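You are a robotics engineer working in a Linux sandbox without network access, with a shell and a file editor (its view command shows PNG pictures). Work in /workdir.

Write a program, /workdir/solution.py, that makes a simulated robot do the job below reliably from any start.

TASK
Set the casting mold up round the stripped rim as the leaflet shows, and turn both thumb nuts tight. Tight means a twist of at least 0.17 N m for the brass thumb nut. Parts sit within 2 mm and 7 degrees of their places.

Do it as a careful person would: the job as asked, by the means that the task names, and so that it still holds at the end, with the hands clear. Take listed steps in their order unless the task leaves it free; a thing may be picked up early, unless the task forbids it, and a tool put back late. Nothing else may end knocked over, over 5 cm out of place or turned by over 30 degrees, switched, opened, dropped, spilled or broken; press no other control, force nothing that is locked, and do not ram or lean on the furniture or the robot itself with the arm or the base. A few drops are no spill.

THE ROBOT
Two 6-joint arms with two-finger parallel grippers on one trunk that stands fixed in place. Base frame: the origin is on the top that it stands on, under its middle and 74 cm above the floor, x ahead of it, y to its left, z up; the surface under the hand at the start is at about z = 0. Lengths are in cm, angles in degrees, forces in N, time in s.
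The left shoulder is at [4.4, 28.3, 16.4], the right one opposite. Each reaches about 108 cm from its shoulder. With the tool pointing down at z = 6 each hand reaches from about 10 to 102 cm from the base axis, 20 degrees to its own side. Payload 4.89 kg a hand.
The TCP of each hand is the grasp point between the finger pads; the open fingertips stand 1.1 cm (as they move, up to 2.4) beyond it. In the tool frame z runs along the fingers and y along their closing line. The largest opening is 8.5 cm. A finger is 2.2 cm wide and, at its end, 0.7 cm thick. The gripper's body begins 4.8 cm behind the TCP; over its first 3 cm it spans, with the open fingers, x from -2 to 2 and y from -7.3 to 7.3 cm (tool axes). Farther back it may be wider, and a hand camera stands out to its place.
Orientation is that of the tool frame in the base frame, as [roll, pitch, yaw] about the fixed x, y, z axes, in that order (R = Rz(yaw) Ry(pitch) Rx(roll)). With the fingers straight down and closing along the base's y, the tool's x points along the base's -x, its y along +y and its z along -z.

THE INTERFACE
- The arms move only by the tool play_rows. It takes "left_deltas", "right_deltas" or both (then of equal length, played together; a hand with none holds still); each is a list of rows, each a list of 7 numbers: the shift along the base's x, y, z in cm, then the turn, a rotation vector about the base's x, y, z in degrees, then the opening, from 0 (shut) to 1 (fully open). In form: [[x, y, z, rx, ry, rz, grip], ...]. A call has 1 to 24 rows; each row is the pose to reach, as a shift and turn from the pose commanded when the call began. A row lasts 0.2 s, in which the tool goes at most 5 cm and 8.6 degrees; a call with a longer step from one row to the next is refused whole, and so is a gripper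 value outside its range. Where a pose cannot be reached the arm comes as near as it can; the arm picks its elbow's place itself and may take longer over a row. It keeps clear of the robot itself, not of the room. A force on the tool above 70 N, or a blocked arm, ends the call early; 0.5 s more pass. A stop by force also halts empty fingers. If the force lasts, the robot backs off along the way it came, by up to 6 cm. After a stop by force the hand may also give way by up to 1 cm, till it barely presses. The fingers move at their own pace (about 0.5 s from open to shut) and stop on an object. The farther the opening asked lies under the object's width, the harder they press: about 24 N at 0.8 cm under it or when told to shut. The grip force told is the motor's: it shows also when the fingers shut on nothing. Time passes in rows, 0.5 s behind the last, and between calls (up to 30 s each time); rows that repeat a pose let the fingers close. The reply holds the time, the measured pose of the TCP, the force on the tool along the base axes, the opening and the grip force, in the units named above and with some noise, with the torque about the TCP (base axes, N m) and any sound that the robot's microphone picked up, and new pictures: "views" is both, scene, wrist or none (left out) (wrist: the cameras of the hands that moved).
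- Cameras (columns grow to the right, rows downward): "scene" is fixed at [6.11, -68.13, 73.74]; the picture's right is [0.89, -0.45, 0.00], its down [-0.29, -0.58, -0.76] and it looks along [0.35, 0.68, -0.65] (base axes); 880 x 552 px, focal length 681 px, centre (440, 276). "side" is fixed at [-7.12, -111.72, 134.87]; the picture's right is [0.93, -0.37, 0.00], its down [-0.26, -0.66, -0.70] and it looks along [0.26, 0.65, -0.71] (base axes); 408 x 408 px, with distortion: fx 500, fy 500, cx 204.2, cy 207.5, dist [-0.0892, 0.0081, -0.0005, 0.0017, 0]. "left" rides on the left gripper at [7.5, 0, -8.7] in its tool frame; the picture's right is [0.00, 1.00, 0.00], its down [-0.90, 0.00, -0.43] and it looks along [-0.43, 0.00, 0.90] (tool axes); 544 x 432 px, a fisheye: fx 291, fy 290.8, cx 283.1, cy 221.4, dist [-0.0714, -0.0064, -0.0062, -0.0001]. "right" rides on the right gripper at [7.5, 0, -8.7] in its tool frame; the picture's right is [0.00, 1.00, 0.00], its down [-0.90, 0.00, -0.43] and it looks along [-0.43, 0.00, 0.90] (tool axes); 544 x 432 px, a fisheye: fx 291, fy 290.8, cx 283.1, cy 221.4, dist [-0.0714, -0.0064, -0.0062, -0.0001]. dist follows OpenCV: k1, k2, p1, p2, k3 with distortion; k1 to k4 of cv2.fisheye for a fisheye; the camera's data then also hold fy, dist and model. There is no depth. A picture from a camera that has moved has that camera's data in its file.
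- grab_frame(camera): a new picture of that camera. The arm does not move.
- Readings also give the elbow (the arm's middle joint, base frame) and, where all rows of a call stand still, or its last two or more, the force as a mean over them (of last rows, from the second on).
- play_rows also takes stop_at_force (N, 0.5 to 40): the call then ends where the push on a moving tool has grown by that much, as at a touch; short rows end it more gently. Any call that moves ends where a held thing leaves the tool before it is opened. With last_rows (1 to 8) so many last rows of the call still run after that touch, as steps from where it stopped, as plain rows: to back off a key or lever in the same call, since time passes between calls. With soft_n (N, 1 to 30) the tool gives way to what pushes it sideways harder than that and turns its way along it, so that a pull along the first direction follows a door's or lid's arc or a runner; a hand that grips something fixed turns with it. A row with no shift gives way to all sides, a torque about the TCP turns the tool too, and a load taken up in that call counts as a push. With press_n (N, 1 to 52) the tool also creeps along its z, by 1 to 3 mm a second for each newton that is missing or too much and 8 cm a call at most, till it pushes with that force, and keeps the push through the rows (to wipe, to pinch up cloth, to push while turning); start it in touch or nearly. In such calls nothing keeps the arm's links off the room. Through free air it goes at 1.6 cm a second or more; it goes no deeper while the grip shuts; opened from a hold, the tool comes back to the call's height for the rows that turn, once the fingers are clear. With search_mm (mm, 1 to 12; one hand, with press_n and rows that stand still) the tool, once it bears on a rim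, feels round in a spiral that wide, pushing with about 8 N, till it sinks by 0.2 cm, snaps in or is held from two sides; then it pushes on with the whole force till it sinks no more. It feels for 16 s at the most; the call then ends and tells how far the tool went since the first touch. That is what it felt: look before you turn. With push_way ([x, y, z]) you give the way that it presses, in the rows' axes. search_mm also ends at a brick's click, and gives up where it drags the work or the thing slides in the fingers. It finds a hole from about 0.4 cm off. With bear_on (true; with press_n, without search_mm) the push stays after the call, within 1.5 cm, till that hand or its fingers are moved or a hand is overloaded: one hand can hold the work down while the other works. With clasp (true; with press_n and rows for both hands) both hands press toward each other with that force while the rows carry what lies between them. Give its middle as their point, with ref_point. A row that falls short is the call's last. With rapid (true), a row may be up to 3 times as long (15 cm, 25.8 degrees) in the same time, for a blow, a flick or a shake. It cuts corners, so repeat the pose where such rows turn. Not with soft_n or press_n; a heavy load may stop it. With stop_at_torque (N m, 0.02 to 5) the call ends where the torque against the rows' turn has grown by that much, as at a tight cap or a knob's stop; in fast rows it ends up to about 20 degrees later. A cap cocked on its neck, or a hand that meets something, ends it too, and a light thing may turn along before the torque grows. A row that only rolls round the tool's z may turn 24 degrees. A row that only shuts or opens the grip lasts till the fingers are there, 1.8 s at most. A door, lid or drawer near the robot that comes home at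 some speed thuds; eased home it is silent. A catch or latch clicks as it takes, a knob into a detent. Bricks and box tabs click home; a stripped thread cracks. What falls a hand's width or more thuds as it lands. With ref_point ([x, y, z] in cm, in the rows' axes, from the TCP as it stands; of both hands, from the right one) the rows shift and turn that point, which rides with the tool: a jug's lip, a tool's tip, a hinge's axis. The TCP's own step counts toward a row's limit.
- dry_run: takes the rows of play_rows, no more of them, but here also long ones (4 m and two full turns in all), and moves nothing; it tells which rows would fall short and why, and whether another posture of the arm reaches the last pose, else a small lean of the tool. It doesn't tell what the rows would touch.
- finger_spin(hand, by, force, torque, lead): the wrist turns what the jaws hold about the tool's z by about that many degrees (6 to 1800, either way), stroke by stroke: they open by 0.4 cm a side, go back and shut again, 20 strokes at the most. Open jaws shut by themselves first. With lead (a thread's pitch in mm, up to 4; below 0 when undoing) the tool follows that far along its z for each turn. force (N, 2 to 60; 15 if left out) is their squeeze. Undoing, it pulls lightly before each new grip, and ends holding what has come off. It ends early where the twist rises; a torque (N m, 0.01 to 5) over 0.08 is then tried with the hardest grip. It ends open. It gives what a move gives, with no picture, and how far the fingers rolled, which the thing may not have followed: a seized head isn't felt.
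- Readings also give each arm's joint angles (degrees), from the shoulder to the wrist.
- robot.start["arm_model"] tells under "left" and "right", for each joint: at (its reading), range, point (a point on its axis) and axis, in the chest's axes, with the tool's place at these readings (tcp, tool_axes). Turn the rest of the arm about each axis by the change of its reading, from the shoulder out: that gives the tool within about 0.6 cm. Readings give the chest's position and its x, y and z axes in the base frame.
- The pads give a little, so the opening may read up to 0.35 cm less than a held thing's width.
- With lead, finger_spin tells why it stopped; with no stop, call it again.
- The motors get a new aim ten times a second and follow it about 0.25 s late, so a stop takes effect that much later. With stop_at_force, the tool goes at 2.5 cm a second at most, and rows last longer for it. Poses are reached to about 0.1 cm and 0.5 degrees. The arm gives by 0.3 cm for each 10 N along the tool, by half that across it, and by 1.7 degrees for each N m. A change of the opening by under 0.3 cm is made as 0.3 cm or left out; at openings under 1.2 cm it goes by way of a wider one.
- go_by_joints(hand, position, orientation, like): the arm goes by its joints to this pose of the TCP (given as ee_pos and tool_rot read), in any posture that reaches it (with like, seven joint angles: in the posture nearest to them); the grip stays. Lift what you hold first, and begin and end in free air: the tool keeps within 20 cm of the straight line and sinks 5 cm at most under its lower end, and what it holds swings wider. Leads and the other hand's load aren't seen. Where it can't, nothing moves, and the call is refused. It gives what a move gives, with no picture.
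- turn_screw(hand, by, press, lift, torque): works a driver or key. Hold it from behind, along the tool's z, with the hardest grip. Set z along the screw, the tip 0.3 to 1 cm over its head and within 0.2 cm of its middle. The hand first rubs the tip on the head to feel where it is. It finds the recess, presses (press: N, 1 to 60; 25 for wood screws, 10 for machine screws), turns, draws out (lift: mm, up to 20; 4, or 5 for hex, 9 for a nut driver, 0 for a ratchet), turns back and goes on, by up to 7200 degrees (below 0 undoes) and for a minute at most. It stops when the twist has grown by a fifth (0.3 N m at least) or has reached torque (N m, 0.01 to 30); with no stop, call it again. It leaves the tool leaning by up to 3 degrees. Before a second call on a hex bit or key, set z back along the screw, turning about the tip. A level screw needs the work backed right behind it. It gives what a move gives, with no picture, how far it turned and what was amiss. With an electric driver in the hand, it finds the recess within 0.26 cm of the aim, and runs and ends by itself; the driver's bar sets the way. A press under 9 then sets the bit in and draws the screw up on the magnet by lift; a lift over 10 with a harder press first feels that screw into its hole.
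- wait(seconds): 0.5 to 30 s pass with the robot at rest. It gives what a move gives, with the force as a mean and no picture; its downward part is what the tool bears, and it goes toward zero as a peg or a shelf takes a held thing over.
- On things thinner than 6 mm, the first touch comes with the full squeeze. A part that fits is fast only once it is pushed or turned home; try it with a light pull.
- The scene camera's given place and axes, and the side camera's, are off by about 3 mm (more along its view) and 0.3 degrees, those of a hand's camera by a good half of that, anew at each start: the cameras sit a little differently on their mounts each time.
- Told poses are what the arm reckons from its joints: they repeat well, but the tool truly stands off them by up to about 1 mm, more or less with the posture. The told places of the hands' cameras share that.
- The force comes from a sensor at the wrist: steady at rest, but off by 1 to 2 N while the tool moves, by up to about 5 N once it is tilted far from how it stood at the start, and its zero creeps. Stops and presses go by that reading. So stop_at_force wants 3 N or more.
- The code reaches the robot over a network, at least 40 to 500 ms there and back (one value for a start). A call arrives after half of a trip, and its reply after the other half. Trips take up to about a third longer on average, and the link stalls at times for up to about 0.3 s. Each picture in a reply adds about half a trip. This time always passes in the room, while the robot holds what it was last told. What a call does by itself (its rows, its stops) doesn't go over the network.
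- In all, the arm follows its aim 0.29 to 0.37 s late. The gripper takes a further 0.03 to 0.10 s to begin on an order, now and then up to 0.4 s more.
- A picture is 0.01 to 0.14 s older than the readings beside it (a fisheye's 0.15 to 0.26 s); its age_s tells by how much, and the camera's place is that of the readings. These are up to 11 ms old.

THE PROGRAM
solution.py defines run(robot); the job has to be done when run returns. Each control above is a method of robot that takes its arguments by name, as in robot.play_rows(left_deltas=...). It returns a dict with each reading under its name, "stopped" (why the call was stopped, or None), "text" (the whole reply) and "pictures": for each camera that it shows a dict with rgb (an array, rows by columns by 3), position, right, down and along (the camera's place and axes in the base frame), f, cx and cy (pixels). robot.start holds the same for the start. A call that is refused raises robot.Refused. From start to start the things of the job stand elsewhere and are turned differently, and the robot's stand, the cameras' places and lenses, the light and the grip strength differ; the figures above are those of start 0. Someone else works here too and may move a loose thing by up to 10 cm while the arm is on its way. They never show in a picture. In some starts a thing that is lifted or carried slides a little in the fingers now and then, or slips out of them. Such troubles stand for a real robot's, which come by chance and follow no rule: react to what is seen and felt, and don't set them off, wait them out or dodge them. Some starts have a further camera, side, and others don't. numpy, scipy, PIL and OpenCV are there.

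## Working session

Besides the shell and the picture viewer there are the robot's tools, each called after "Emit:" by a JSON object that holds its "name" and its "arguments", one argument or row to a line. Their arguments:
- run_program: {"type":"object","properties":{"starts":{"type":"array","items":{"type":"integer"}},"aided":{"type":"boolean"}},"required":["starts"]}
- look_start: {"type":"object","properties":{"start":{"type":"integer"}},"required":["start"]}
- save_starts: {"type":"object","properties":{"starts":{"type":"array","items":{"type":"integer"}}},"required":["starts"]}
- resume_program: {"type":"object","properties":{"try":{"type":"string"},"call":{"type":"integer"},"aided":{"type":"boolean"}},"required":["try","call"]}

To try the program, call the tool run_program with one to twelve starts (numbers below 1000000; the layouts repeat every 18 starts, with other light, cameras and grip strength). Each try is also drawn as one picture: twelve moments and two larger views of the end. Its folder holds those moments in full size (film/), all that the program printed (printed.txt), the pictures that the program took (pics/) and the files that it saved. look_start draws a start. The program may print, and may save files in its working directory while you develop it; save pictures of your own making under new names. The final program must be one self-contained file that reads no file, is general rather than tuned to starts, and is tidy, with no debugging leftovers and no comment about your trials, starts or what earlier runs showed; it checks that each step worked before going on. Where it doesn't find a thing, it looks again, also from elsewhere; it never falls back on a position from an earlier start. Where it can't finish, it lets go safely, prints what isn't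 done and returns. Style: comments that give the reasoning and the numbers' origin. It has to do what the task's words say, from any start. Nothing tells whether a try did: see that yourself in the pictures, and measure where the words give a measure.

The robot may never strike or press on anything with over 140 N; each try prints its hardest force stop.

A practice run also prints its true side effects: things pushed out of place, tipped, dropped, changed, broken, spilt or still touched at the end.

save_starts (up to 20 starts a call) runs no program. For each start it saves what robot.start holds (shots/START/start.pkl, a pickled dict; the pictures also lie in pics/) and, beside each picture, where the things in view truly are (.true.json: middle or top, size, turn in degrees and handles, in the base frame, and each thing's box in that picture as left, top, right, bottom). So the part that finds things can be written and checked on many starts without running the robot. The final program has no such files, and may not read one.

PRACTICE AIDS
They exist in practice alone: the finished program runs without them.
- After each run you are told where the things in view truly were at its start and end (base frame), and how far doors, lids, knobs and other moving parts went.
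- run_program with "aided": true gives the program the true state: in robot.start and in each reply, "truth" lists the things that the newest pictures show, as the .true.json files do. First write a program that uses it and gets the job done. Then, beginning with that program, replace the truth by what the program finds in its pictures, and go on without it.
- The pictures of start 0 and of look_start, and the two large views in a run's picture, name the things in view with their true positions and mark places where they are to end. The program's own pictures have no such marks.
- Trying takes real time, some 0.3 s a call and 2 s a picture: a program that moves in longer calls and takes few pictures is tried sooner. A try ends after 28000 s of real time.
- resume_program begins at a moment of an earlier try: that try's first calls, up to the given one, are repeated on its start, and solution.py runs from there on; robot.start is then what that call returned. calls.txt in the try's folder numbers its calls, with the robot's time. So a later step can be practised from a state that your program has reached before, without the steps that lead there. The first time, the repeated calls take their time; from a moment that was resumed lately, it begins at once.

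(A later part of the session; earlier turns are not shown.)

View /tmp/scenes0.png

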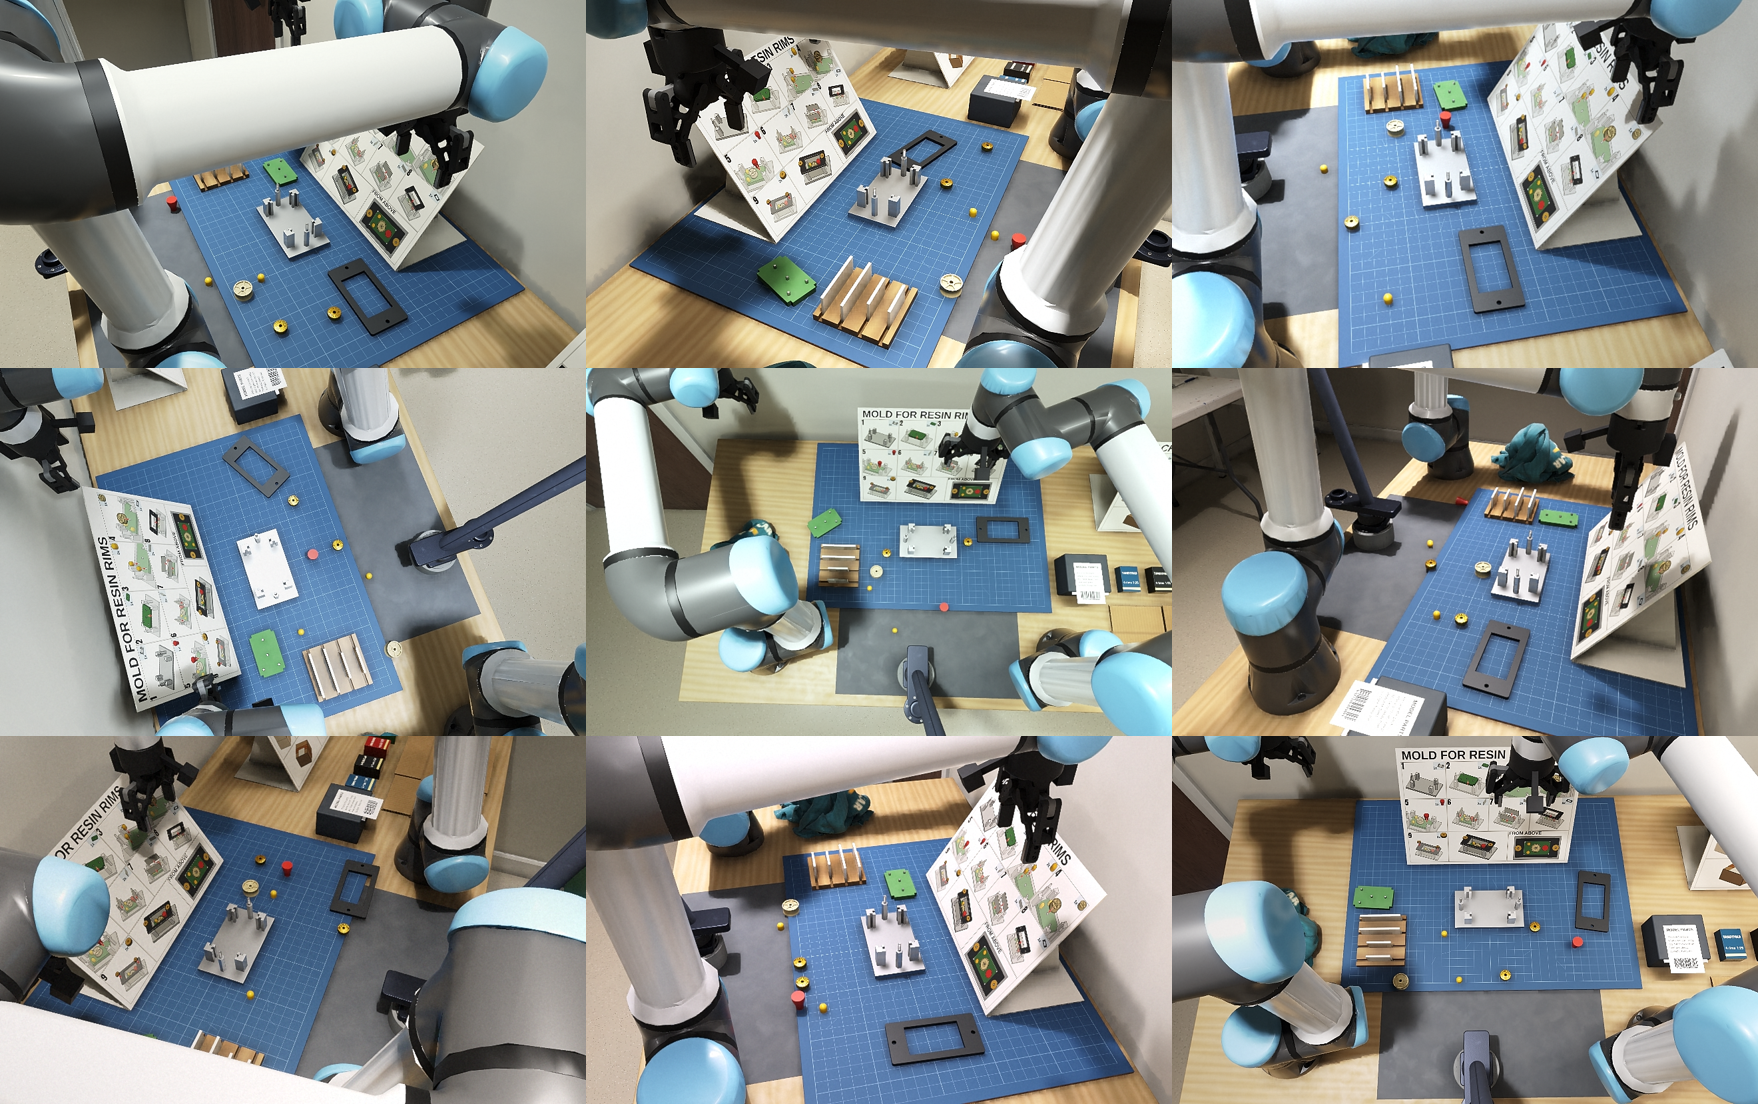

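View /tmp/scenes1.png

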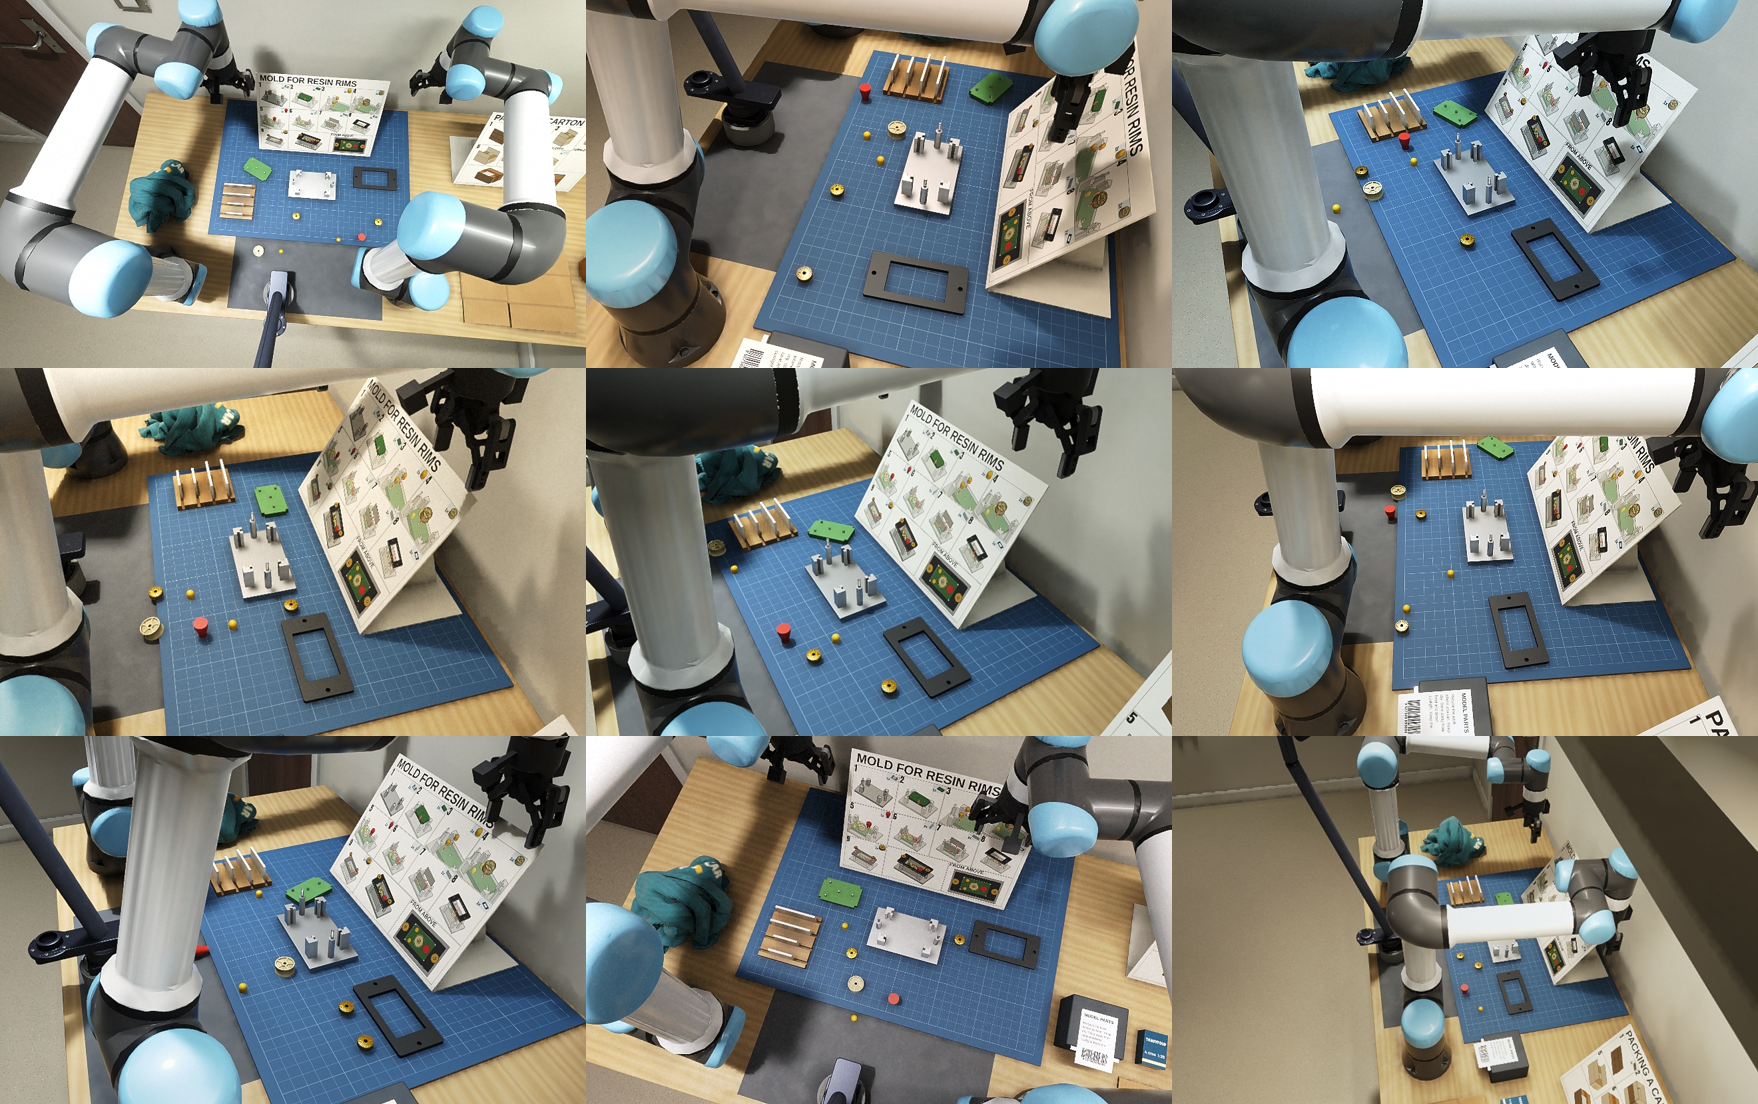

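```bash
cd /workdir; python3 -c "
import json,glob,pickle
names=set()
for s in range(18):
    seen={}
    for f in glob.glob(f'shots/{s}/pics/*.true.json'):
        for t in json.load(open(f))['things']:
            if 'size' not in t: 
                names.add(str(t)); continue
            seen[(t['name'],tuple(t['centre']))]=t
    st=pickle.load(open(f'shots/{s}/start.pkl','rb'))
    out=[]
    for k in sorted(seen):
        t=seen[k]
        n=t['name']
        short={'black clamp frame':'F','brass thumb nut':'N','green pattern plate':'P','mold base':'B','red pouring cone':'C','slotted wall stand':'S','stripped master rim':'R','yellow register dome':'D','casting mold leaflet':'L'}.get(n)
        if not short:
            names.add(n); continue
        out.append('%s(%.1f,%.1f,%.1f%s%s)'%(short,*t['centre'],' y%d'%t['yaw'] if short in 'FPBSL' else '', ' TILT%d'%t['tilt'] if t['tilt'] else ''))
    print(s,' '.join(out), st['left_ee_pos'],st['right_ee_pos'],st['chest position'],list(st['pictures']), st['pictures']['left']['f'],st['pictures']['left']['rgb'].shape)
print(names)
"

```

```text
0 F(42.8,-27.0,1.0 y-90) N(24.8,-26.2,1.3) N(34.9,-28.2,1.3) L(60.9,-4.0,13.9 y-90) P(44.3,14.5,1.5 y-90) B(38.3,-4.0,4.4 y-90) C(16.3,14.7,1.6) S(30.3,22.5,1.3 y-90) R(21.8,-15.7,1.5) D(16.6,-9.9,0.8) D(26.2,-14.3,1.4) [51.01, 23.26, 31.85] [48.59, -28.12, 31.67] [-0.01, 0.01, 16.39] ['scene', 'right', 'left', 'side'] 291.0 (432, 544, 3)
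1 F(38.4,-22.6,1.0 y-106) N(25.4,-29.6,1.3) N(29.2,-12.4,1.3) L(60.9,-4.0,13.9 y-90) P(44.6,23.7,1.5 y-20) B(38.3,-4.0,4.4 y-90) C(11.7,-0.8,1.6) S(30.3,22.5,1.3 y-90) R(19.4,13.4,1.5) D(16.2,-2.3,0.8) D(21.6,-6.2,1.4) [47.69, 29.54, 31.48] [59.05, -17.72, 27.44] [0.02, -0.01, 16.4] ['scene', 'right', 'left', 'side'] 291.0 (432, 544, 3)
2 F(42.8,-27.0,1.0 y-90) N(20.4,-14.1,1.3) N(27.9,-5.3,1.3) L(60.9,-4.0,13.9 y-90) P(43.1,19.4,1.5 y-84) B(38.3,-4.0,4.4 y-90) C(40.7,9.7,2.2) S(30.3,22.5,1.3 y-90) R(30.0,9.9,1.5) D(15.1,1.1,0.8) D(25.7,-30.3,1.4) [49.66, 26.16, 34.33] [62.47, -21.89, 30.01] [0.01, 0.0, 16.4] ['scene', 'right', 'left', 'side'] 291.0 (432, 544, 3)
3 F(33.0,-34.6,1.0 y-61) N(20.6,-9.0,1.3) N(27.1,-22.9,1.3) L(60.9,-9.0,13.9 y-90) P(44.3,9.5,1.5 y-90) B(38.3,-9.0,4.4 y-90) C(27.2,-8.4,2.2) S(30.3,17.5,1.3 y-90) R(16.9,17.9,1.3 TILT14) D(16.0,0.3,0.8) D(35.5,7.5,1.4) [53.39, 17.28, 26.76] [67.03, -34.07, 29.49] [0.0, 0.02, 16.4] ['scene', 'right', 'left', 'side'] 291.0 (432, 544, 3)
4 F(42.8,-27.0,1.0 y-90) N(34.4,8.5,1.3) N(38.5,-16.0,1.3) L(60.9,-4.0,13.9 y-90) P(43.6,27.8,1.5 y125) B(38.3,-4.0,4.4 y-90) C(18.4,-8.1,2.2) R(28.6,11.4,1.5) D(11.7,5.7,0.8) D(23.7,13.3,1.4) [60.72, 46.18, 34.01] [46.59, -9.1, 36.16] [-0.01, -0.0, 16.41] ['scene', 'right', 'left', 'side'] 291.0 (432, 544, 3)
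5 F(38.7,-27.9,1.0 y87) N(17.9,-7.2,1.3) N(29.7,-21.6,1.3) L(60.9,-4.0,13.9 y-90) P(43.0,20.9,1.5 y-178) B(38.3,-4.0,4.4 y-90) C(16.1,22.1,1.0 TILT80) S(30.3,22.5,1.3 y-90) R(29.7,-5.6,1.5) D(14.5,1.1,0.7 TILT90) D(24.6,-21.7,1.4) [57.23, 24.74, 32.38] [53.7, -16.23, 28.23] [-0.01, -0.01, 16.38] ['scene', 'right', 'left', 'side'] 291.0 (432, 544, 3)
6 F(19.4,-27.5,1.0 y-87) N(18.6,-15.0,1.3) N(42.9,-27.8,1.3) L(60.9,-4.0,13.9 y-90) P(44.4,25.4,1.5 y118) B(38.3,-4.0,4.4 y-90) C(35.6,-26.4,2.2) S(30.3,22.5,1.3 y-90) R(41.6,-18.8,1.5) D(31.1,6.2,1.4) D(36.2,-19.2,1.4) [46.36, 31.59, 31.73] [55.03, -10.86, 26.55] [0.03, -0.01, 16.4] ['scene', 'right', 'left', 'side'] 291.0 (432, 544, 3)
7 F(40.8,-27.8,1.0 y178) N(19.4,-6.3,1.3) N(19.5,-11.5,1.3) L(60.9,-4.0,13.9 y-90) P(44.3,14.5,1.5 y-90) B(38.3,-4.0,4.4 y-90) C(18.5,-16.3,2.2) S(30.3,22.5,1.3 y-90) R(18.7,10.6,1.5) D(16.1,5.9,0.8) D(22.7,-17.9,1.4) [60.82, 29.5, 27.84] [52.54, -19.72, 35.59] [-0.01, 0.0, 16.4] ['scene', 'right', 'left', 'side'] 291.0 (432, 544, 3)
8 F(40.4,-30.6,1.0 y171) N(21.2,-7.4,1.3) N(33.3,-15.2,1.3) L(60.9,-4.0,13.9 y-90) P(41.8,25.2,1.5 y-94) B(38.3,-4.0,4.4 y-90) C(28.7,-24.9,2.2) R(20.0,17.4,1.5) D(20.3,3.6,1.4) D(31.9,7.2,1.4) [59.57, 39.67, 28.26] [46.58, -9.25, 35.6] [0.02, -0.01, 16.39] ['scene', 'right', 'left', 'side'] 291.0 (432, 544, 3)
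9 F(42.8,-32.0,1.0 y-90) N(26.4,-3.9,1.3) N(26.5,-33.1,1.3) L(60.9,-9.0,13.9 y-90) P(43.0,11.7,1.5 y-117) C(20.6,-26.9,2.2) S(30.3,17.5,1.3 y-90) R(13.3,8.2,0.9) D(13.8,0.5,0.8) D(19.3,-19.3,1.4) [53.58, 16.7, 35.77] [63.4, -41.86, 26.79] [-0.01, -0.0, 16.4] ['scene', 'right', 'left', 'side'] 291.0 (432, 544, 3)
10 F(40.4,-26.5,1.0 y3) N(22.6,-12.2,1.3) N(22.7,-30.0,1.3) L(60.9,-4.0,13.9 y-90) P(46.7,24.1,1.5 y63) B(38.3,-4.0,4.4 y-90) C(20.6,14.4,2.2) S(30.3,22.5,1.3 y-90) R(29.6,5.8,1.5) D(24.1,3.0,1.4) D(28.4,-2.8,1.4) [47.71, 29.5, 33.91] [55.1, -10.59, 27.19] [0.0, -0.0, 16.38] ['scene', 'right', 'left', 'side'] 291.0 (432, 544, 3)
11 F(42.8,-27.0,1.0 y-90) N(19.0,7.6,1.3) N(30.7,-17.9,1.3) L(60.9,-4.0,13.9 y-90) P(44.4,18.5,1.5 y113) B(38.3,-4.0,4.4 y-90) C(29.9,12.2,2.2) S(30.3,22.5,1.3 y-90) R(19.4,1.2,1.5) D(11.8,0.2,0.8) D(29.7,6.3,1.4) [49.9, 25.61, 31.64] [52.31, -20.22, 25.29] [0.01, -0.01, 16.4] ['scene', 'right', 'left', 'side'] 291.0 (432, 544, 3)
12 F(42.8,-27.0,1.0 y-90) N(18.0,-7.2,1.3) N(41.3,-16.3,1.3) L(60.9,-4.0,13.9 y-90) P(44.3,14.5,1.5 y-90) B(38.3,-4.0,4.4 y-90) C(25.2,-18.0,2.2) S(30.3,22.5,1.3 y-90) R(16.9,-15.1,1.3 TILT14) D(24.1,-8.9,1.4) D(30.5,-17.7,1.4) [54.02, 15.25, 29.06] [61.53, -24.88, 34.31] [-0.0, -0.01, 16.39] ['scene', 'right', 'left', 'side'] 291.0 (432, 544, 3)
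13 F(42.8,-27.0,1.0 y-90) N(25.6,-18.3,1.3) N(33.7,-30.2,1.3) L(60.9,-4.0,13.9 y-90) P(43.7,13.8,1.5 y-48) C(22.8,-11.8,2.2) S(30.3,22.5,1.3 y-90) R(19.0,20.1,1.5) D(20.3,11.3,1.4) D(30.7,-16.3,1.4) [61.6, 26.05, 27.8] [59.13, -28.46, 35.89] [-0.0, -0.01, 16.41] ['scene', 'right', 'left', 'side'] 291.0 (432, 544, 3)
14 F(41.5,-29.5,1.0 y95) N(19.5,-27.8,1.3) N(23.5,3.1,1.3) L(60.9,-4.0,13.9 y-90) P(44.3,28.5,1.5 y-52) C(16.3,3.9,1.6) S(30.3,22.5,1.3 y-90) R(18.0,11.5,1.5) D(20.3,-23.6,1.4) D(29.5,-15.3,1.4) [59.17, 25.48, 25.55] [62.67, -32.88, 33.92] [0.01, 0.01, 16.42] ['scene', 'right', 'left', 'side'] 291.0 (432, 544, 3)
15 F(42.8,-27.0,1.0 y-90) N(34.9,-30.9,1.3) N(35.4,-23.3,1.3) L(60.9,-4.0,13.9 y-90) P(43.3,10.8,1.5 y19) B(38.3,-4.0,4.4 y-90) C(16.1,0.5,1.0 TILT80) R(29.4,-10.2,1.5) D(20.7,-12.3,1.4) D(32.6,13.7,1.4) [60.26, 33.53, 30.0] [64.32, -19.65, 27.75] [-0.01, 0.01, 16.39] ['scene', 'right', 'left', 'side'] 291.0 (432, 544, 3)
16 F(42.8,-27.0,1.0 y-90) N(30.4,7.3,1.3) N(40.7,-16.3,1.3) L(60.9,-4.0,13.9 y-90) P(44.3,14.5,1.5 y-90) B(38.3,-4.0,4.4 y-90) C(22.6,-5.0,2.2) S(30.3,22.5,1.3 y-90) R(23.7,4.2,1.5) D(16.3,2.4,0.8) D(36.5,10.9,1.4) [57.76, 25.29, 26.57] [53.56, -16.72, 30.13] [-0.01, 0.0, 16.4] ['scene', 'right', 'left', 'side'] 291.0 (432, 544, 3)
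17 F(37.6,-25.0,1.0 y-89) N(22.7,-7.5,1.3) N(28.0,-12.8,1.3) L(60.9,-4.0,13.9 y-90) P(44.3,14.5,1.5 y-90) B(38.3,-4.0,4.4 y-90) C(21.4,-22.0,2.2) S(30.3,22.5,1.3 y-90) R(29.1,0.7,1.5) D(18.8,3.5,1.4) D(25.2,-29.6,1.4) [52.59, 19.57, 30.14] [56.65, -34.69, 36.04] [0.01, -0.0, 16.4] ['scene', 'right', 'left', 'side'] 291.0 (432, 544, 3)
{'short mold wall', "{'name': 'teal club t-shirt', 'centre': [30.5, 49.1, 4.1], 'corners': [[16.5, 53.3, 1.2], [29.0, 37.8, 2.9], [44.5, 49.0, 0.2], [31.0, 61.0, 0.7]], 'top_z': 14.1, 'own_corners': [[16.9, 53.5, 0.2], [30.5, 50.9, 0.1], [21.9, 41.4, 0.3], [23.5, 57.0, 0.1]], 'lies_open': 0.13, 'neck': [44.4, 48.2, 0.9], 'box': [145, 349, 292, 420]}", "{'name': 'teal club t-shirt', 'centre': [30.5, 49.1, 4.1], 'corners': [[16.5, 53.3, 1.2], [29.0, 37.8, 2.9], [44.5, 49.0, 0.2], [31.0, 61.0, 0.7]], 'top_z': 14.1, 'own_corners': [[16.9, 53.5, 0.2], [30.5, 50.9, 0.1], [21.9, 41.4, 0.3], [23.5, 57.0, 0.1]], 'lies_open': 0.13, 'neck': [44.4, 48.2, 0.9], 'box': [199, -67, 419, 55]}", "{'name': 'teal club t-shirt', 'centre': [30.4, 49.1, 4.1], 'corners': [[16.5, 53.3, 1.2], [29.0, 37.8, 2.9], [44.5, 49.0, 0.2], [30.9, 61.1, 0.7]], 'top_z': 14.1, 'own_corners': [[16.9, 53.5, 0.2], [30.5, 50.9, 0.1], [21.9, 41.4, 0.3], [23.5, 57.0, 0.1]], 'lies_open': 0.13, 'neck': [44.4, 48.2, 0.9], 'box': [364, -61, 562, 123]}", "{'name': 'teal club t-shirt', 'centre': [30.5, 49.1, 4.1], 'corners': [[16.5, 53.3, 1.2], [29.0, 37.8, 2.9], [44.5, 49.0, 0.2], [31.0, 61.0, 0.7]], 'top_z': 14.1, 'own_corners': [[16.9, 53.5, 0.2], [30.5, 50.9, 0.1], [21.9, 41.4, 0.3], [23.5, 57.0, 0.1]], 'lies_open': 0.13, 'neck': [44.4, 48.2, 0.9], 'box': [161, 228, 221, 347]}", "{'name': 'teal club t-shirt', 'centre': [30.4, 49.1, 4.1], 'corners': [[16.5, 53.3, 1.2], [29.0, 37.8, 2.9],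 [44.5, 49.0, 0.2], [30.9, 61.1, 0.7]], 'top_z': 14.1, 'own_corners': [[16.9, 53.5, 0.2], [30.5, 50.9, 0.1], [21.9, 41.4, 0.3], [23.5, 57.0, 0.1]], 'lies_open': 0.13, 'neck': [44.4, 48.2, 0.9], 'box': [41, 186, 71, 257]}", "{'name': 'teal club t-shirt', 'centre': [30.5, 49.1, 4.1], 'corners': [[16.5, 53.3, 1.2], [29.0, 37.8, 2.9], [44.5, 49.0, 0.2], [31.0, 61.0, 0.7]], 'top_z': 14.1, 'own_corners': [[16.9, 53.5, 0.2], [30.5, 50.9, 0.1], [21.9, 41.4, 0.3], [23.5, 57.0, 0.1]], 'lies_open': 0.13, 'neck': [44.4, 48.2, 0.9], 'box': [479, 19, 572, 177]}", 'blue project board', "{'name': 'teal club t-shirt', 'centre': [30.5, 49.1, 4.1], 'corners': [[16.5, 53.3, 1.2], [29.0, 37.8, 2.9], [44.5, 49.0, 0.2], [31.0, 61.0, 0.7]], 'top_z': 14.1, 'own_corners': [[16.9, 53.5, 0.2], [30.5, 50.9, 0.1], [21.9, 41.4, 0.3], [23.5, 57.0, 0.1]], 'lies_open': 0.13, 'neck': [44.4, 48.2, 0.9], 'box': [186, 226, 301, 276]}", "{'name': 'teal club t-shirt', 'centre': [30.5, 49.1, 4.1], 'corners': [[16.5, 53.3, 1.2], [29.0, 37.8, 2.9], [44.5, 49.0, 0.2], [31.0, 61.0, 0.7]], 'top_z': 14.1, 'own_corners': [[16.9, 53.5, 0.2], [30.5, 50.9, 0.1], [21.9, 41.4, 0.3], [23.5, 57.0, 0.1]], 'lies_open': 0.13, 'neck': [44.4, 48.2, 0.9]}", "{'name': 'teal club t-shirt', 'centre': [30.5, 49.1, 4.1], 'corners': [[16.5, 53.3, 1.2], [29.0, 37.8, 2.9], [44.5, 49.0, 0.2], [31.0, 61.0, 0.7]], 'top_z': 14.1, 'own_corners': [[16.9, 53.5, 0.2], [30.5, 50.9, 0.1], [21.9, 41.4, 0.3], [23.5, 57.0, 0.1]], 'lies_open': 0.13, 'neck': [44.4, 48.2, 0.9], 'box': [327, 84, 389, 161]}", "{'name': 'teal club t-shirt', 'centre': [30.5, 49.1, 4.1], 'corners': [[16.5, 53.3, 1.2], [29.0, 37.8, 2.9], [44.5, 49.0, 0.2], [31.0, 61.0, 0.7]], 'top_z': 14.1, 'own_corners': [[16.9, 53.5, 0.2], [30.5, 50.9, 0.1], [21.9, 41.4, 0.3], [23.5, 57.0, 0.1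]], 'lies_open': 0.13, 'neck': [44.4, 48.2, 0.9], 'box': [259, -70, 509, 89]}", "{'name': 'teal club t-shirt', 'centre': [30.5, 49.1, 4.1], 'corners': [[16.5, 53.3, 1.2], [29.0, 37.8, 2.9], [44.5, 49.0, 0.2], [31.0, 61.0, 0.7]], 'top_z': 14.1, 'own_corners': [[16.9, 53.5, 0.2], [30.5, 50.9, 0.1], [21.9, 41.4, 0.3], [23.5, 57.0, 0.1]], 'lies_open': 0.13, 'neck': [44.4, 48.2, 0.9], 'box': [102, 333, 216, 419]}", "{'name': 'teal club t-shirt', 'centre': [30.5, 49.1, 4.1], 'corners': [[16.5, 53.3, 1.2], [29.0, 37.8, 2.9], [44.5, 49.0, 0.2], [31.0, 61.0, 0.7]], 'top_z': 14.1, 'own_corners': [[16.9, 53.5, 0.2], [30.5, 50.9, 0.1], [21.9, 41.4, 0.3], [23.5, 57.0, 0.1]], 'lies_open': 0.13, 'neck': [44.4, 48.2, 0.9], 'box': [477, 19, 572, 176]}", 'label feeder', 'long mold wall', 'shipping label', "{'name': 'teal club t-shirt', 'centre': [30.4, 49.1, 4.1], 'corners': [[16.5, 53.3, 1.2], [29.0, 37.8, 2.9], [44.5, 49.0, 0.2], [30.9, 61.1, 0.7]], 'top_z': 14.1, 'own_corners': [[16.9, 53.5, 0.2], [30.5, 50.9, 0.1], [21.9, 41.4, 0.3], [23.5, 57.0, 0.1]], 'lies_open': 0.13, 'neck': [44.4, 48.2, 0.9]}", "{'name': 'teal club t-shirt', 'centre': [30.5, 49.1, 4.1], 'corners': [[16.5, 53.3, 1.2], [29.0, 37.8, 2.9], [44.5, 49.0, 0.2], [31.0, 61.0, 0.7]], 'top_z': 14.1, 'own_corners': [[16.9, 53.5, 0.2], [30.5, 50.9, 0.1], [21.9, 41.4, 0.3], [23.5, 57.0, 0.1]], 'lies_open': 0.13, 'neck': [44.4, 48.2, 0.9], 'box': [308, -69, 534, 101]}"}
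```

Emit:
{"name": "look_start", "arguments": {
  "start": 8
}}

```text
clock: 0.0
left_ee_pos: [59.57, 39.67, 28.26]
left_tool_rot: [180.0, 0.0, 180.0]
left_contact_force: [0.0, 0.0, 0.0]
left_ft_torque: [0.0, 0.0, 0.0]
left_width: 8.53
left_grip_force: 0.0
left_joint angles: [-12.0, 4.4, 0.0, 94.9, 99.3, 90.0, -12.0]
left_elbow: [9.31, 41.99, 58.81]
right_ee_pos: [46.58, -9.25, 35.6]
right_tool_rot: [-180.0, 0.0, 180.0]
right_contact_force: [0.0, 0.0, 0.0]
right_ft_torque: [0.0, 0.0, 0.0]
right_width: 8.53
right_grip_force: 0.1
right_joint angles: [24.0, 1.6, 0.0, 87.1, 88.7, 90.0, 24.0]
right_elbow: [6.8, -40.89, 58.92]
chest position: [0.02, -0.01, 16.39]
chest axes: [[1.0, 0.0, 0.0], [0.0, 1.0, 0.0], [0.0, 0.0, 1.0]]
pictures: runs/002_start8/pics/000_scene.png, runs/002_start8/pics/000_right.png, runs/002_start8/pics/000_left.png, runs/002_start8/pics/000_side.png
```

View /workdir/runs/002_start8/pics/000_scene.png

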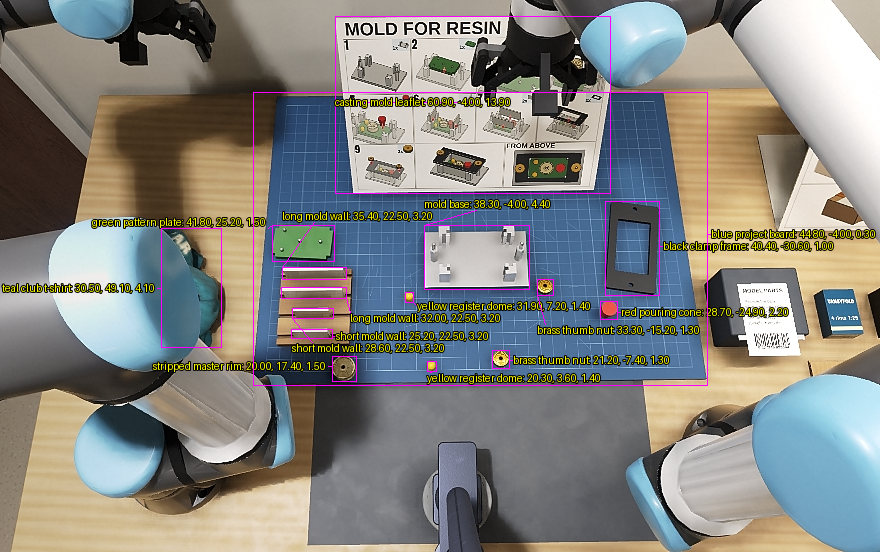

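```bash
mkdir -p /workdir/dev; cd /workdir; cat > dev/base.py <<'EOF'
import numpy as np, cv2, pickle, os
from scipy.spatial.transform import Rotation as Rot

CAM_AT = np.array([7.5, 0, -8.7])
CAM_ALONG = np.array([-0.4286, 0, 0.9035])

def rpy(v): return Rot.from_euler('xyz', v, degrees=True).as_matrix()
def rz(a): return Rot.from_euler('z', a, degrees=True).as_matrix()
def ry(a): return Rot.from_euler('y', a, degrees=True).as_matrix()
def rx(a): return Rot.from_euler('x', a, degrees=True).as_matrix()
DOWN = np.diag([-1., 1, -1])

class Arms:
    def __init__(s, robot):
        s.robot = robot; s.r = dict(robot.start); s.grip = {'left': 1., 'right': 1.}; s.n = 0
    def up(s, r):
        s.r.update(r); return r
    def pos(s, h): return np.array(s.r[h + '_ee_pos'], float)
    def rot(s, h): return rpy(s.r[h + '_tool_rot'])
    def move(s, h, p=None, R=None, g=None, step=4.5, turn=8.0, hold=0, **kw):
        p0, R0 = s.pos(h), s.rot(h)
        d = np.zeros(3) if p is None else np.array(p, float) - p0
        w = np.zeros(3) if R is None else Rot.from_matrix(R @ R0.T).as_rotvec(degrees=True)
        if g is not None: s.grip[h] = g
        n = max(1, int(np.ceil(max(np.linalg.norm(d) / step, np.linalg.norm(w) / turn))))
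        done = 0
        while done < n:
            k = min(24 - hold, n - done)
            rows = [[*map(float, d * i / n), *map(float, w * i / n), float(s.grip[h])] for i in range(1, k + 1)]
            done += k
            if done == n: rows += [rows[-1]] * hold
            r = s.up(s.robot.play_rows(**{h + '_deltas': rows}, **kw))
            if r['stopped']:
                print('stopped', r['stopped']); break
        return r
    def pic(s, h, name=None):
        r = s.robot.grab_frame(camera=h)
        p = r['pictures'][h]
        if name:
            pickle.dump(dict(p, reading={k: v for k, v in s.r.items() if k not in ('pictures', 'arm_model')}, truth=r.get('truth')), open(name + '.pkl', 'wb'))
        return p
    def view(s, h, target, dist, R, **kw):
        cam = np.array(target, float) - dist * (R @ CAM_ALONG)
        return s.move(h, cam - R @ CAM_AT, R, hold=2, **kw)
EOF
cat dev/base.py > solution.py; cat >> solution.py <<'EOF'

def run(robot):
    A = Arms(robot)
    print(os.getcwd(), os.listdir('.'))
    A.move('left', [40, 40, 35])
    A.move('right', [36, -20, 35])
    R = ry(-38) @ DOWN
    print(R @ CAM_ALONG)
    k = 0
    for t in (0.72, 0.45, 0.17):
        for y in ((-19, -9, 1, 11) if k % 8 == 0 else (11, 1, -9, -19)):
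            tgt = np.array([51.25 + 13.4 * t, y, 0.6 + 26.5 * t])
            RR = R if t > 0.3 else ry(-20) @ DOWN
            r = A.view('right', tgt, 15.5 if t > 0.3 else 17, RR)
            A.pic('right', 'leaf%02d' % k); k += 1
    print(r['text'])
EOF
```

```text
(no output)
```

Emit:
{"name": "run_program", "arguments": {
  "starts": [0]
}}

```text
start 0: the program ran to its end; ended at 28 s after 26 calls; force stops 0; side effects: none; picture: runs/003_start0/film.png
truly, at the start (base frame, cm): green pattern plate middle [44.3, 14.5, 1.5], turned -90.0 degrees; stripped master rim middle [21.8, -15.7, 1.5], turned -12.0 degrees; red pouring cone middle [16.3, 14.7, 1.6], turned 160.0 degrees; yellow register dome middle [26.2, -14.3, 1.4], turned -117.0 degrees; yellow register dome middle [16.6, -9.9, 0.8], turned 77.0 degrees; long mold wall middle [32.0, 22.5, 3.2], turned -90.0 degrees; short mold wall middle [25.2, 22.5, 3.2], turned -90.0 degrees; long mold wall middle [35.4, 22.5, 3.2], turned -90.0 degrees; short mold wall middle [28.6, 22.5, 3.2], turned -90.0 degrees; black clamp frame middle [42.8, -27.0, 1.0], turned -90.0 degrees; brass thumb nut middle [24.8, -26.2, 1.3], turned 124.0 degrees; brass thumb nut middle [34.9, -28.2, 1.3], turned -136.0 degrees; casting mold leaflet middle [60.9, -4.0, 13.9], turned -90.0 degrees; slotted wall stand middle [30.3, 22.5, 1.3], turned -90.0 degrees; shipping label middle [25.5, -48.0, 7.5], turned -90.0 degrees; mold base middle [38.3, -4.0, 4.4], turned -90.0 degrees
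truly, at the end (base frame, cm): green pattern plate middle [44.3, 14.5, 1.5], turned -90.0 degrees; stripped master rim middle [21.8, -15.7, 1.5], turned -12.0 degrees; red pouring cone middle [16.3, 14.7, 1.6], turned 160.0 degrees; yellow register dome middle [26.2, -14.3, 1.4], turned -117.0 degrees; yellow register dome middle [16.6, -9.9, 0.8], turned 77.0 degrees; long mold wall middle [32.0, 22.5, 3.2], turned -90.0 degrees; short mold wall middle [25.2, 22.5, 3.2], turned -90.0 degrees; long mold wall middle [35.4, 22.5, 3.2], turned -90.0 degrees; short mold wall middle [28.6, 22.5, 3.2], turned -90.0 degrees; black clamp frame middle [42.8, -27.0, 1.0], turned -90.0 degrees; brass thumb nut middle [24.8, -26.2, 1.3], turned 124.0 degrees; brass thumb nut middle [34.9, -28.2, 1.3], turned -136.0 degrees; casting mold leaflet middle [60.9, -4.0, 13.9], turned -90.0 degrees; blue project board middle [44.8, -4.0, 0.3], turned -90.0 degrees; mold base middle [38.3, -4.0, 4.4], turned -90.0 degrees; slotted wall stand middle [30.3, 22.5, 1.3], turned -90.0 degrees
/workdir/runs/003_start0 ['.link', 'solution.py', 'printed.txt', 'pics']
[ 0.89399155  0.         -0.44809521]
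clock: 28.1
left_ee_pos: [40.02, 39.99, 34.99]
left_tool_rot: [-179.9, 0.0, -180.0]
left_contact_force: [0.1, -0.3, -0.5]
left_mean force: [0.12, -0.4, -0.43]
left_ft_torque: [0.03, 0.0, -0.01]
left_width: 8.53
left_grip_force: 0.1
left_joint angles: [-19.9, -24.5, 0.0, 108.4, 83.8, 89.9, -19.9]
left_elbow: [-10.4, 35.3, 55.09]
right_ee_pos: [51.5, 10.97, 11.37]
right_tool_rot: [179.8, 20.0, -179.9]
right_contact_force: [0.6, -1.1, -0.1]
right_mean force: [0.57, 0.08, -0.14]
right_ft_torque: [0.17, 0.08, 0.07]
right_width: 8.53
right_grip_force: 0.1
right_joint angles: [42.9, 29.7, 0.0, 94.2, 138.9, 103.3, 41.0]
right_elbow: [20.9, -27.19, 53.32]
right joints allow a turn about the tool's z of: [130.0, -210.0]
chest position: [-0.01, 0.01, 16.39]
chest axes: [[1.0, 0.0, 0.0], [0.0, 1.0, 0.0], [0.0, 0.0, 1.0]]
```

```bash
cd /workdir; ls runs/003_start0 runs/003_start0/pics | head -70; cat > dev/cam.py <<'EOF'
import numpy as np, cv2
def project(c, P):
    P = np.asarray(P, float) - np.asarray(c['position'])
    x, y, z = P @ np.asarray(c['right']), P @ np.asarray(c['down']), P @ np.asarray(c['along'])
    fy = c.get('fy', c['f'])
    if c.get('model') == 'fisheye':
        r = np.hypot(x, y) + 1e-12; t = np.arctan2(r, z); k = c['dist']; t2 = t * t
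        d = t * (1 + t2 * (k[0] + t2 * (k[1] + t2 * (k[2] + t2 * k[3])))) / r
        d = np.where(t < 1.35, d, 1e3)
        return np.stack([c['cx'] + c['f'] * x * d, c['cy'] + fy * y * d], -1)
    x, y = x / z, y / z
    if c.get('model') == 'radial':
        k1, k2, p1, p2, k3 = c['dist']; r2 = x * x + y * y; q = 1 + r2 * (k1 + r2 * (k2 + r2 * k3))
        x, y = x * q + 2 * p1 * x * y + p2 * (r2 + 2 * x * x), y * q + p1 * (r2 + 2 * y * y) + 2 * p2 * x * y
    return np.stack([c['cx'] + c['f'] * x, c['cy'] + fy * y], -1)
def plane(c, o, u, v, w, h, s):
    j, i = np.meshgrid(np.arange(int(w * s)), np.arange(int(h * s)))
    P = np.asarray(o, float) + (j[..., None] / s) * np.asarray(u, float) + (i[..., None] / s) * np.asarray(v, float)
    q = project(c, P).astype(np.float32)
    return cv2.remap(np.ascontiguousarray(c['rgb']), q[..., 0], q[..., 1], cv2.INTER_CUBIC), q
EOF
python3 -c "
import sys; sys.path.insert(0,'dev')
from cam import *
import pickle
from PIL import Image
v=np.array([-13.4,0,-26.5]); v/=np.linalg.norm(v)
o=np.array([64.65,17,27.1]); s=42
best=None
for k in range(12):
    c=pickle.load(open('runs/003_start0/leaf%02d.pkl'%k,'rb'))
    im,q=plane(c,o,[0,-1,0],v,42,29.7,s)
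    sc=np.hypot(q[...,0]-283,(q[...,1]-170)*1.1)
    if best is None: best=sc; out=im
    else:
        m=sc<best; out[m]=im[m]; best=np.minimum(best,sc)
Image.fromarray(out).save('/tmp/leaf.png')
"
```

```text
runs/003_start0:
calls.txt
film
film.png
leaf00.pkl
leaf01.pkl
leaf02.pkl
leaf03.pkl
leaf04.pkl
leaf05.pkl
leaf06.pkl
leaf07.pkl
leaf08.pkl
leaf09.pkl
leaf10.pkl
leaf11.pkl
pics
printed.txt
solution.py

runs/003_start0/pics:
000_left.json
000_left.png
000_right.json
000_right.png
000_scene.json
000_scene.png
000_side.json
000_side.png
005_right.json
005_right.png
007_right.json
007_right.png
009_right.json
009_right.png
012_right.json
012_right.png
014_right.json
014_right.png
016_right.json
016_right.png
019_right.json
019_right.png
021_right.json
021_right.png
023_right.json
023_right.png
026_right.json
026_right.png
028_right.json
028_right.png
030_right.json
030_right.png
```

View /tmp/leaf.png

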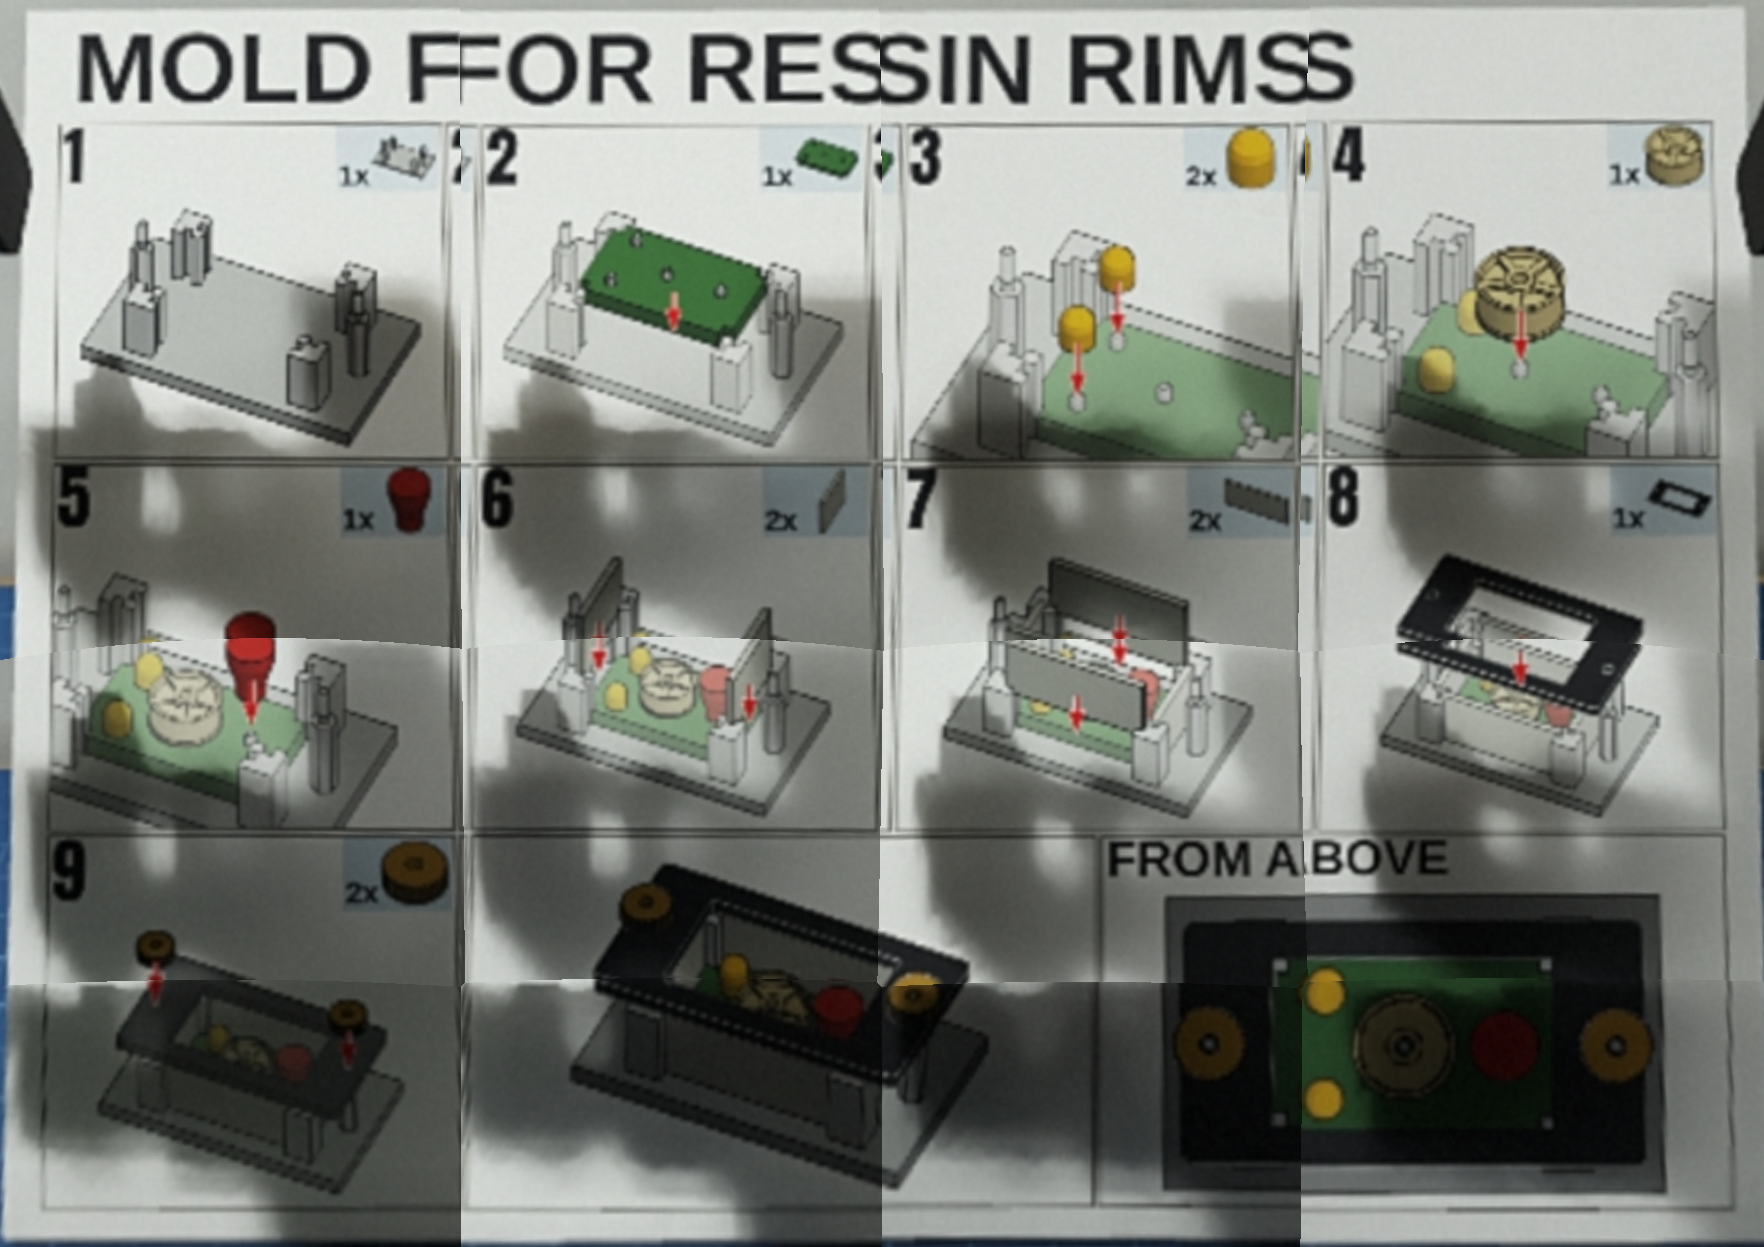

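```bash
cd /workdir; cat dev/base.py > solution.py; cat >> solution.py <<'EOF'

def run(robot):
    A = Arms(robot)
    A.move('left', [40, 40, 35])
    A.move('right', [36, -20, 30])
    def shots(h, name, tgt, specs):
        for k, (yaw, pitch, dist) in enumerate(specs):
            R = rz(yaw) @ ry(pitch) @ DOWN
            A.move(h, A.pos(h) + [0, 0, 5])
            A.view(h, tgt, dist, R)
            A.pic(h, '%s%d' % (name, k))
    # camera straight down needs pitch 25
    shots('right', 'base', [38.3, -4, 3], [(0, 0, 21), (0, 25, 22), (60, 0, 21), (90, 0, 21), (-60, 0, 21), (0, -25, 20)])
    shots('right', 'baseR', [38.3, -9.5, 4], [(0, 20, 17), (90, 0, 17), (0, -20, 15)])
    shots('right', 'baseL', [38.3, 1.5, 4], [(0, 20, 17), (-80, 0, 17), (0, -20, 15)])
    A.move('right', [36, -20, 20], DOWN)
    shots('right', 'frame', [42.8, -27, 1.4], [(0, 20, 17), (0, 0, 15), (90, 0, 15)])
    shots('right', 'nut', [34.9, -28.2, 1.4], [(0, 25, 13), (0, -20, 13), (0, -40, 13)])
    A.move('right', [30, -20, 20], DOWN)
    shots('right', 'rim', [21.8, -15.7, 1.5], [(60, 25, 13), (60, 0, 14), (90, -30, 14)])
    shots('right', 'dome', [26.2, -14.3, 1.5], [(60, 25, 13), (60, 0, 14), (90, -35, 14)])
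    A.move('right', [36, -30, 30], DOWN)
    shots('left', 'plate', [44.3, 14.5, 1.5], [(0, 25, 14), (0, 0, 15), (-90, 0, 15), (-90, -30, 14)])
    shots('left', 'stand', [30.3, 22.5, 3], [(0, 25, 19), (0, 0, 18), (-90, 25, 19), (-90, 0, 18), (-90, -30, 18)])
    shots('left', 'cone', [16.3, 14.7, 1.6], [(-90, 25, 15), (-90, 0, 15), (-120, -30, 15)])
EOF
```

```text
(no output)
```

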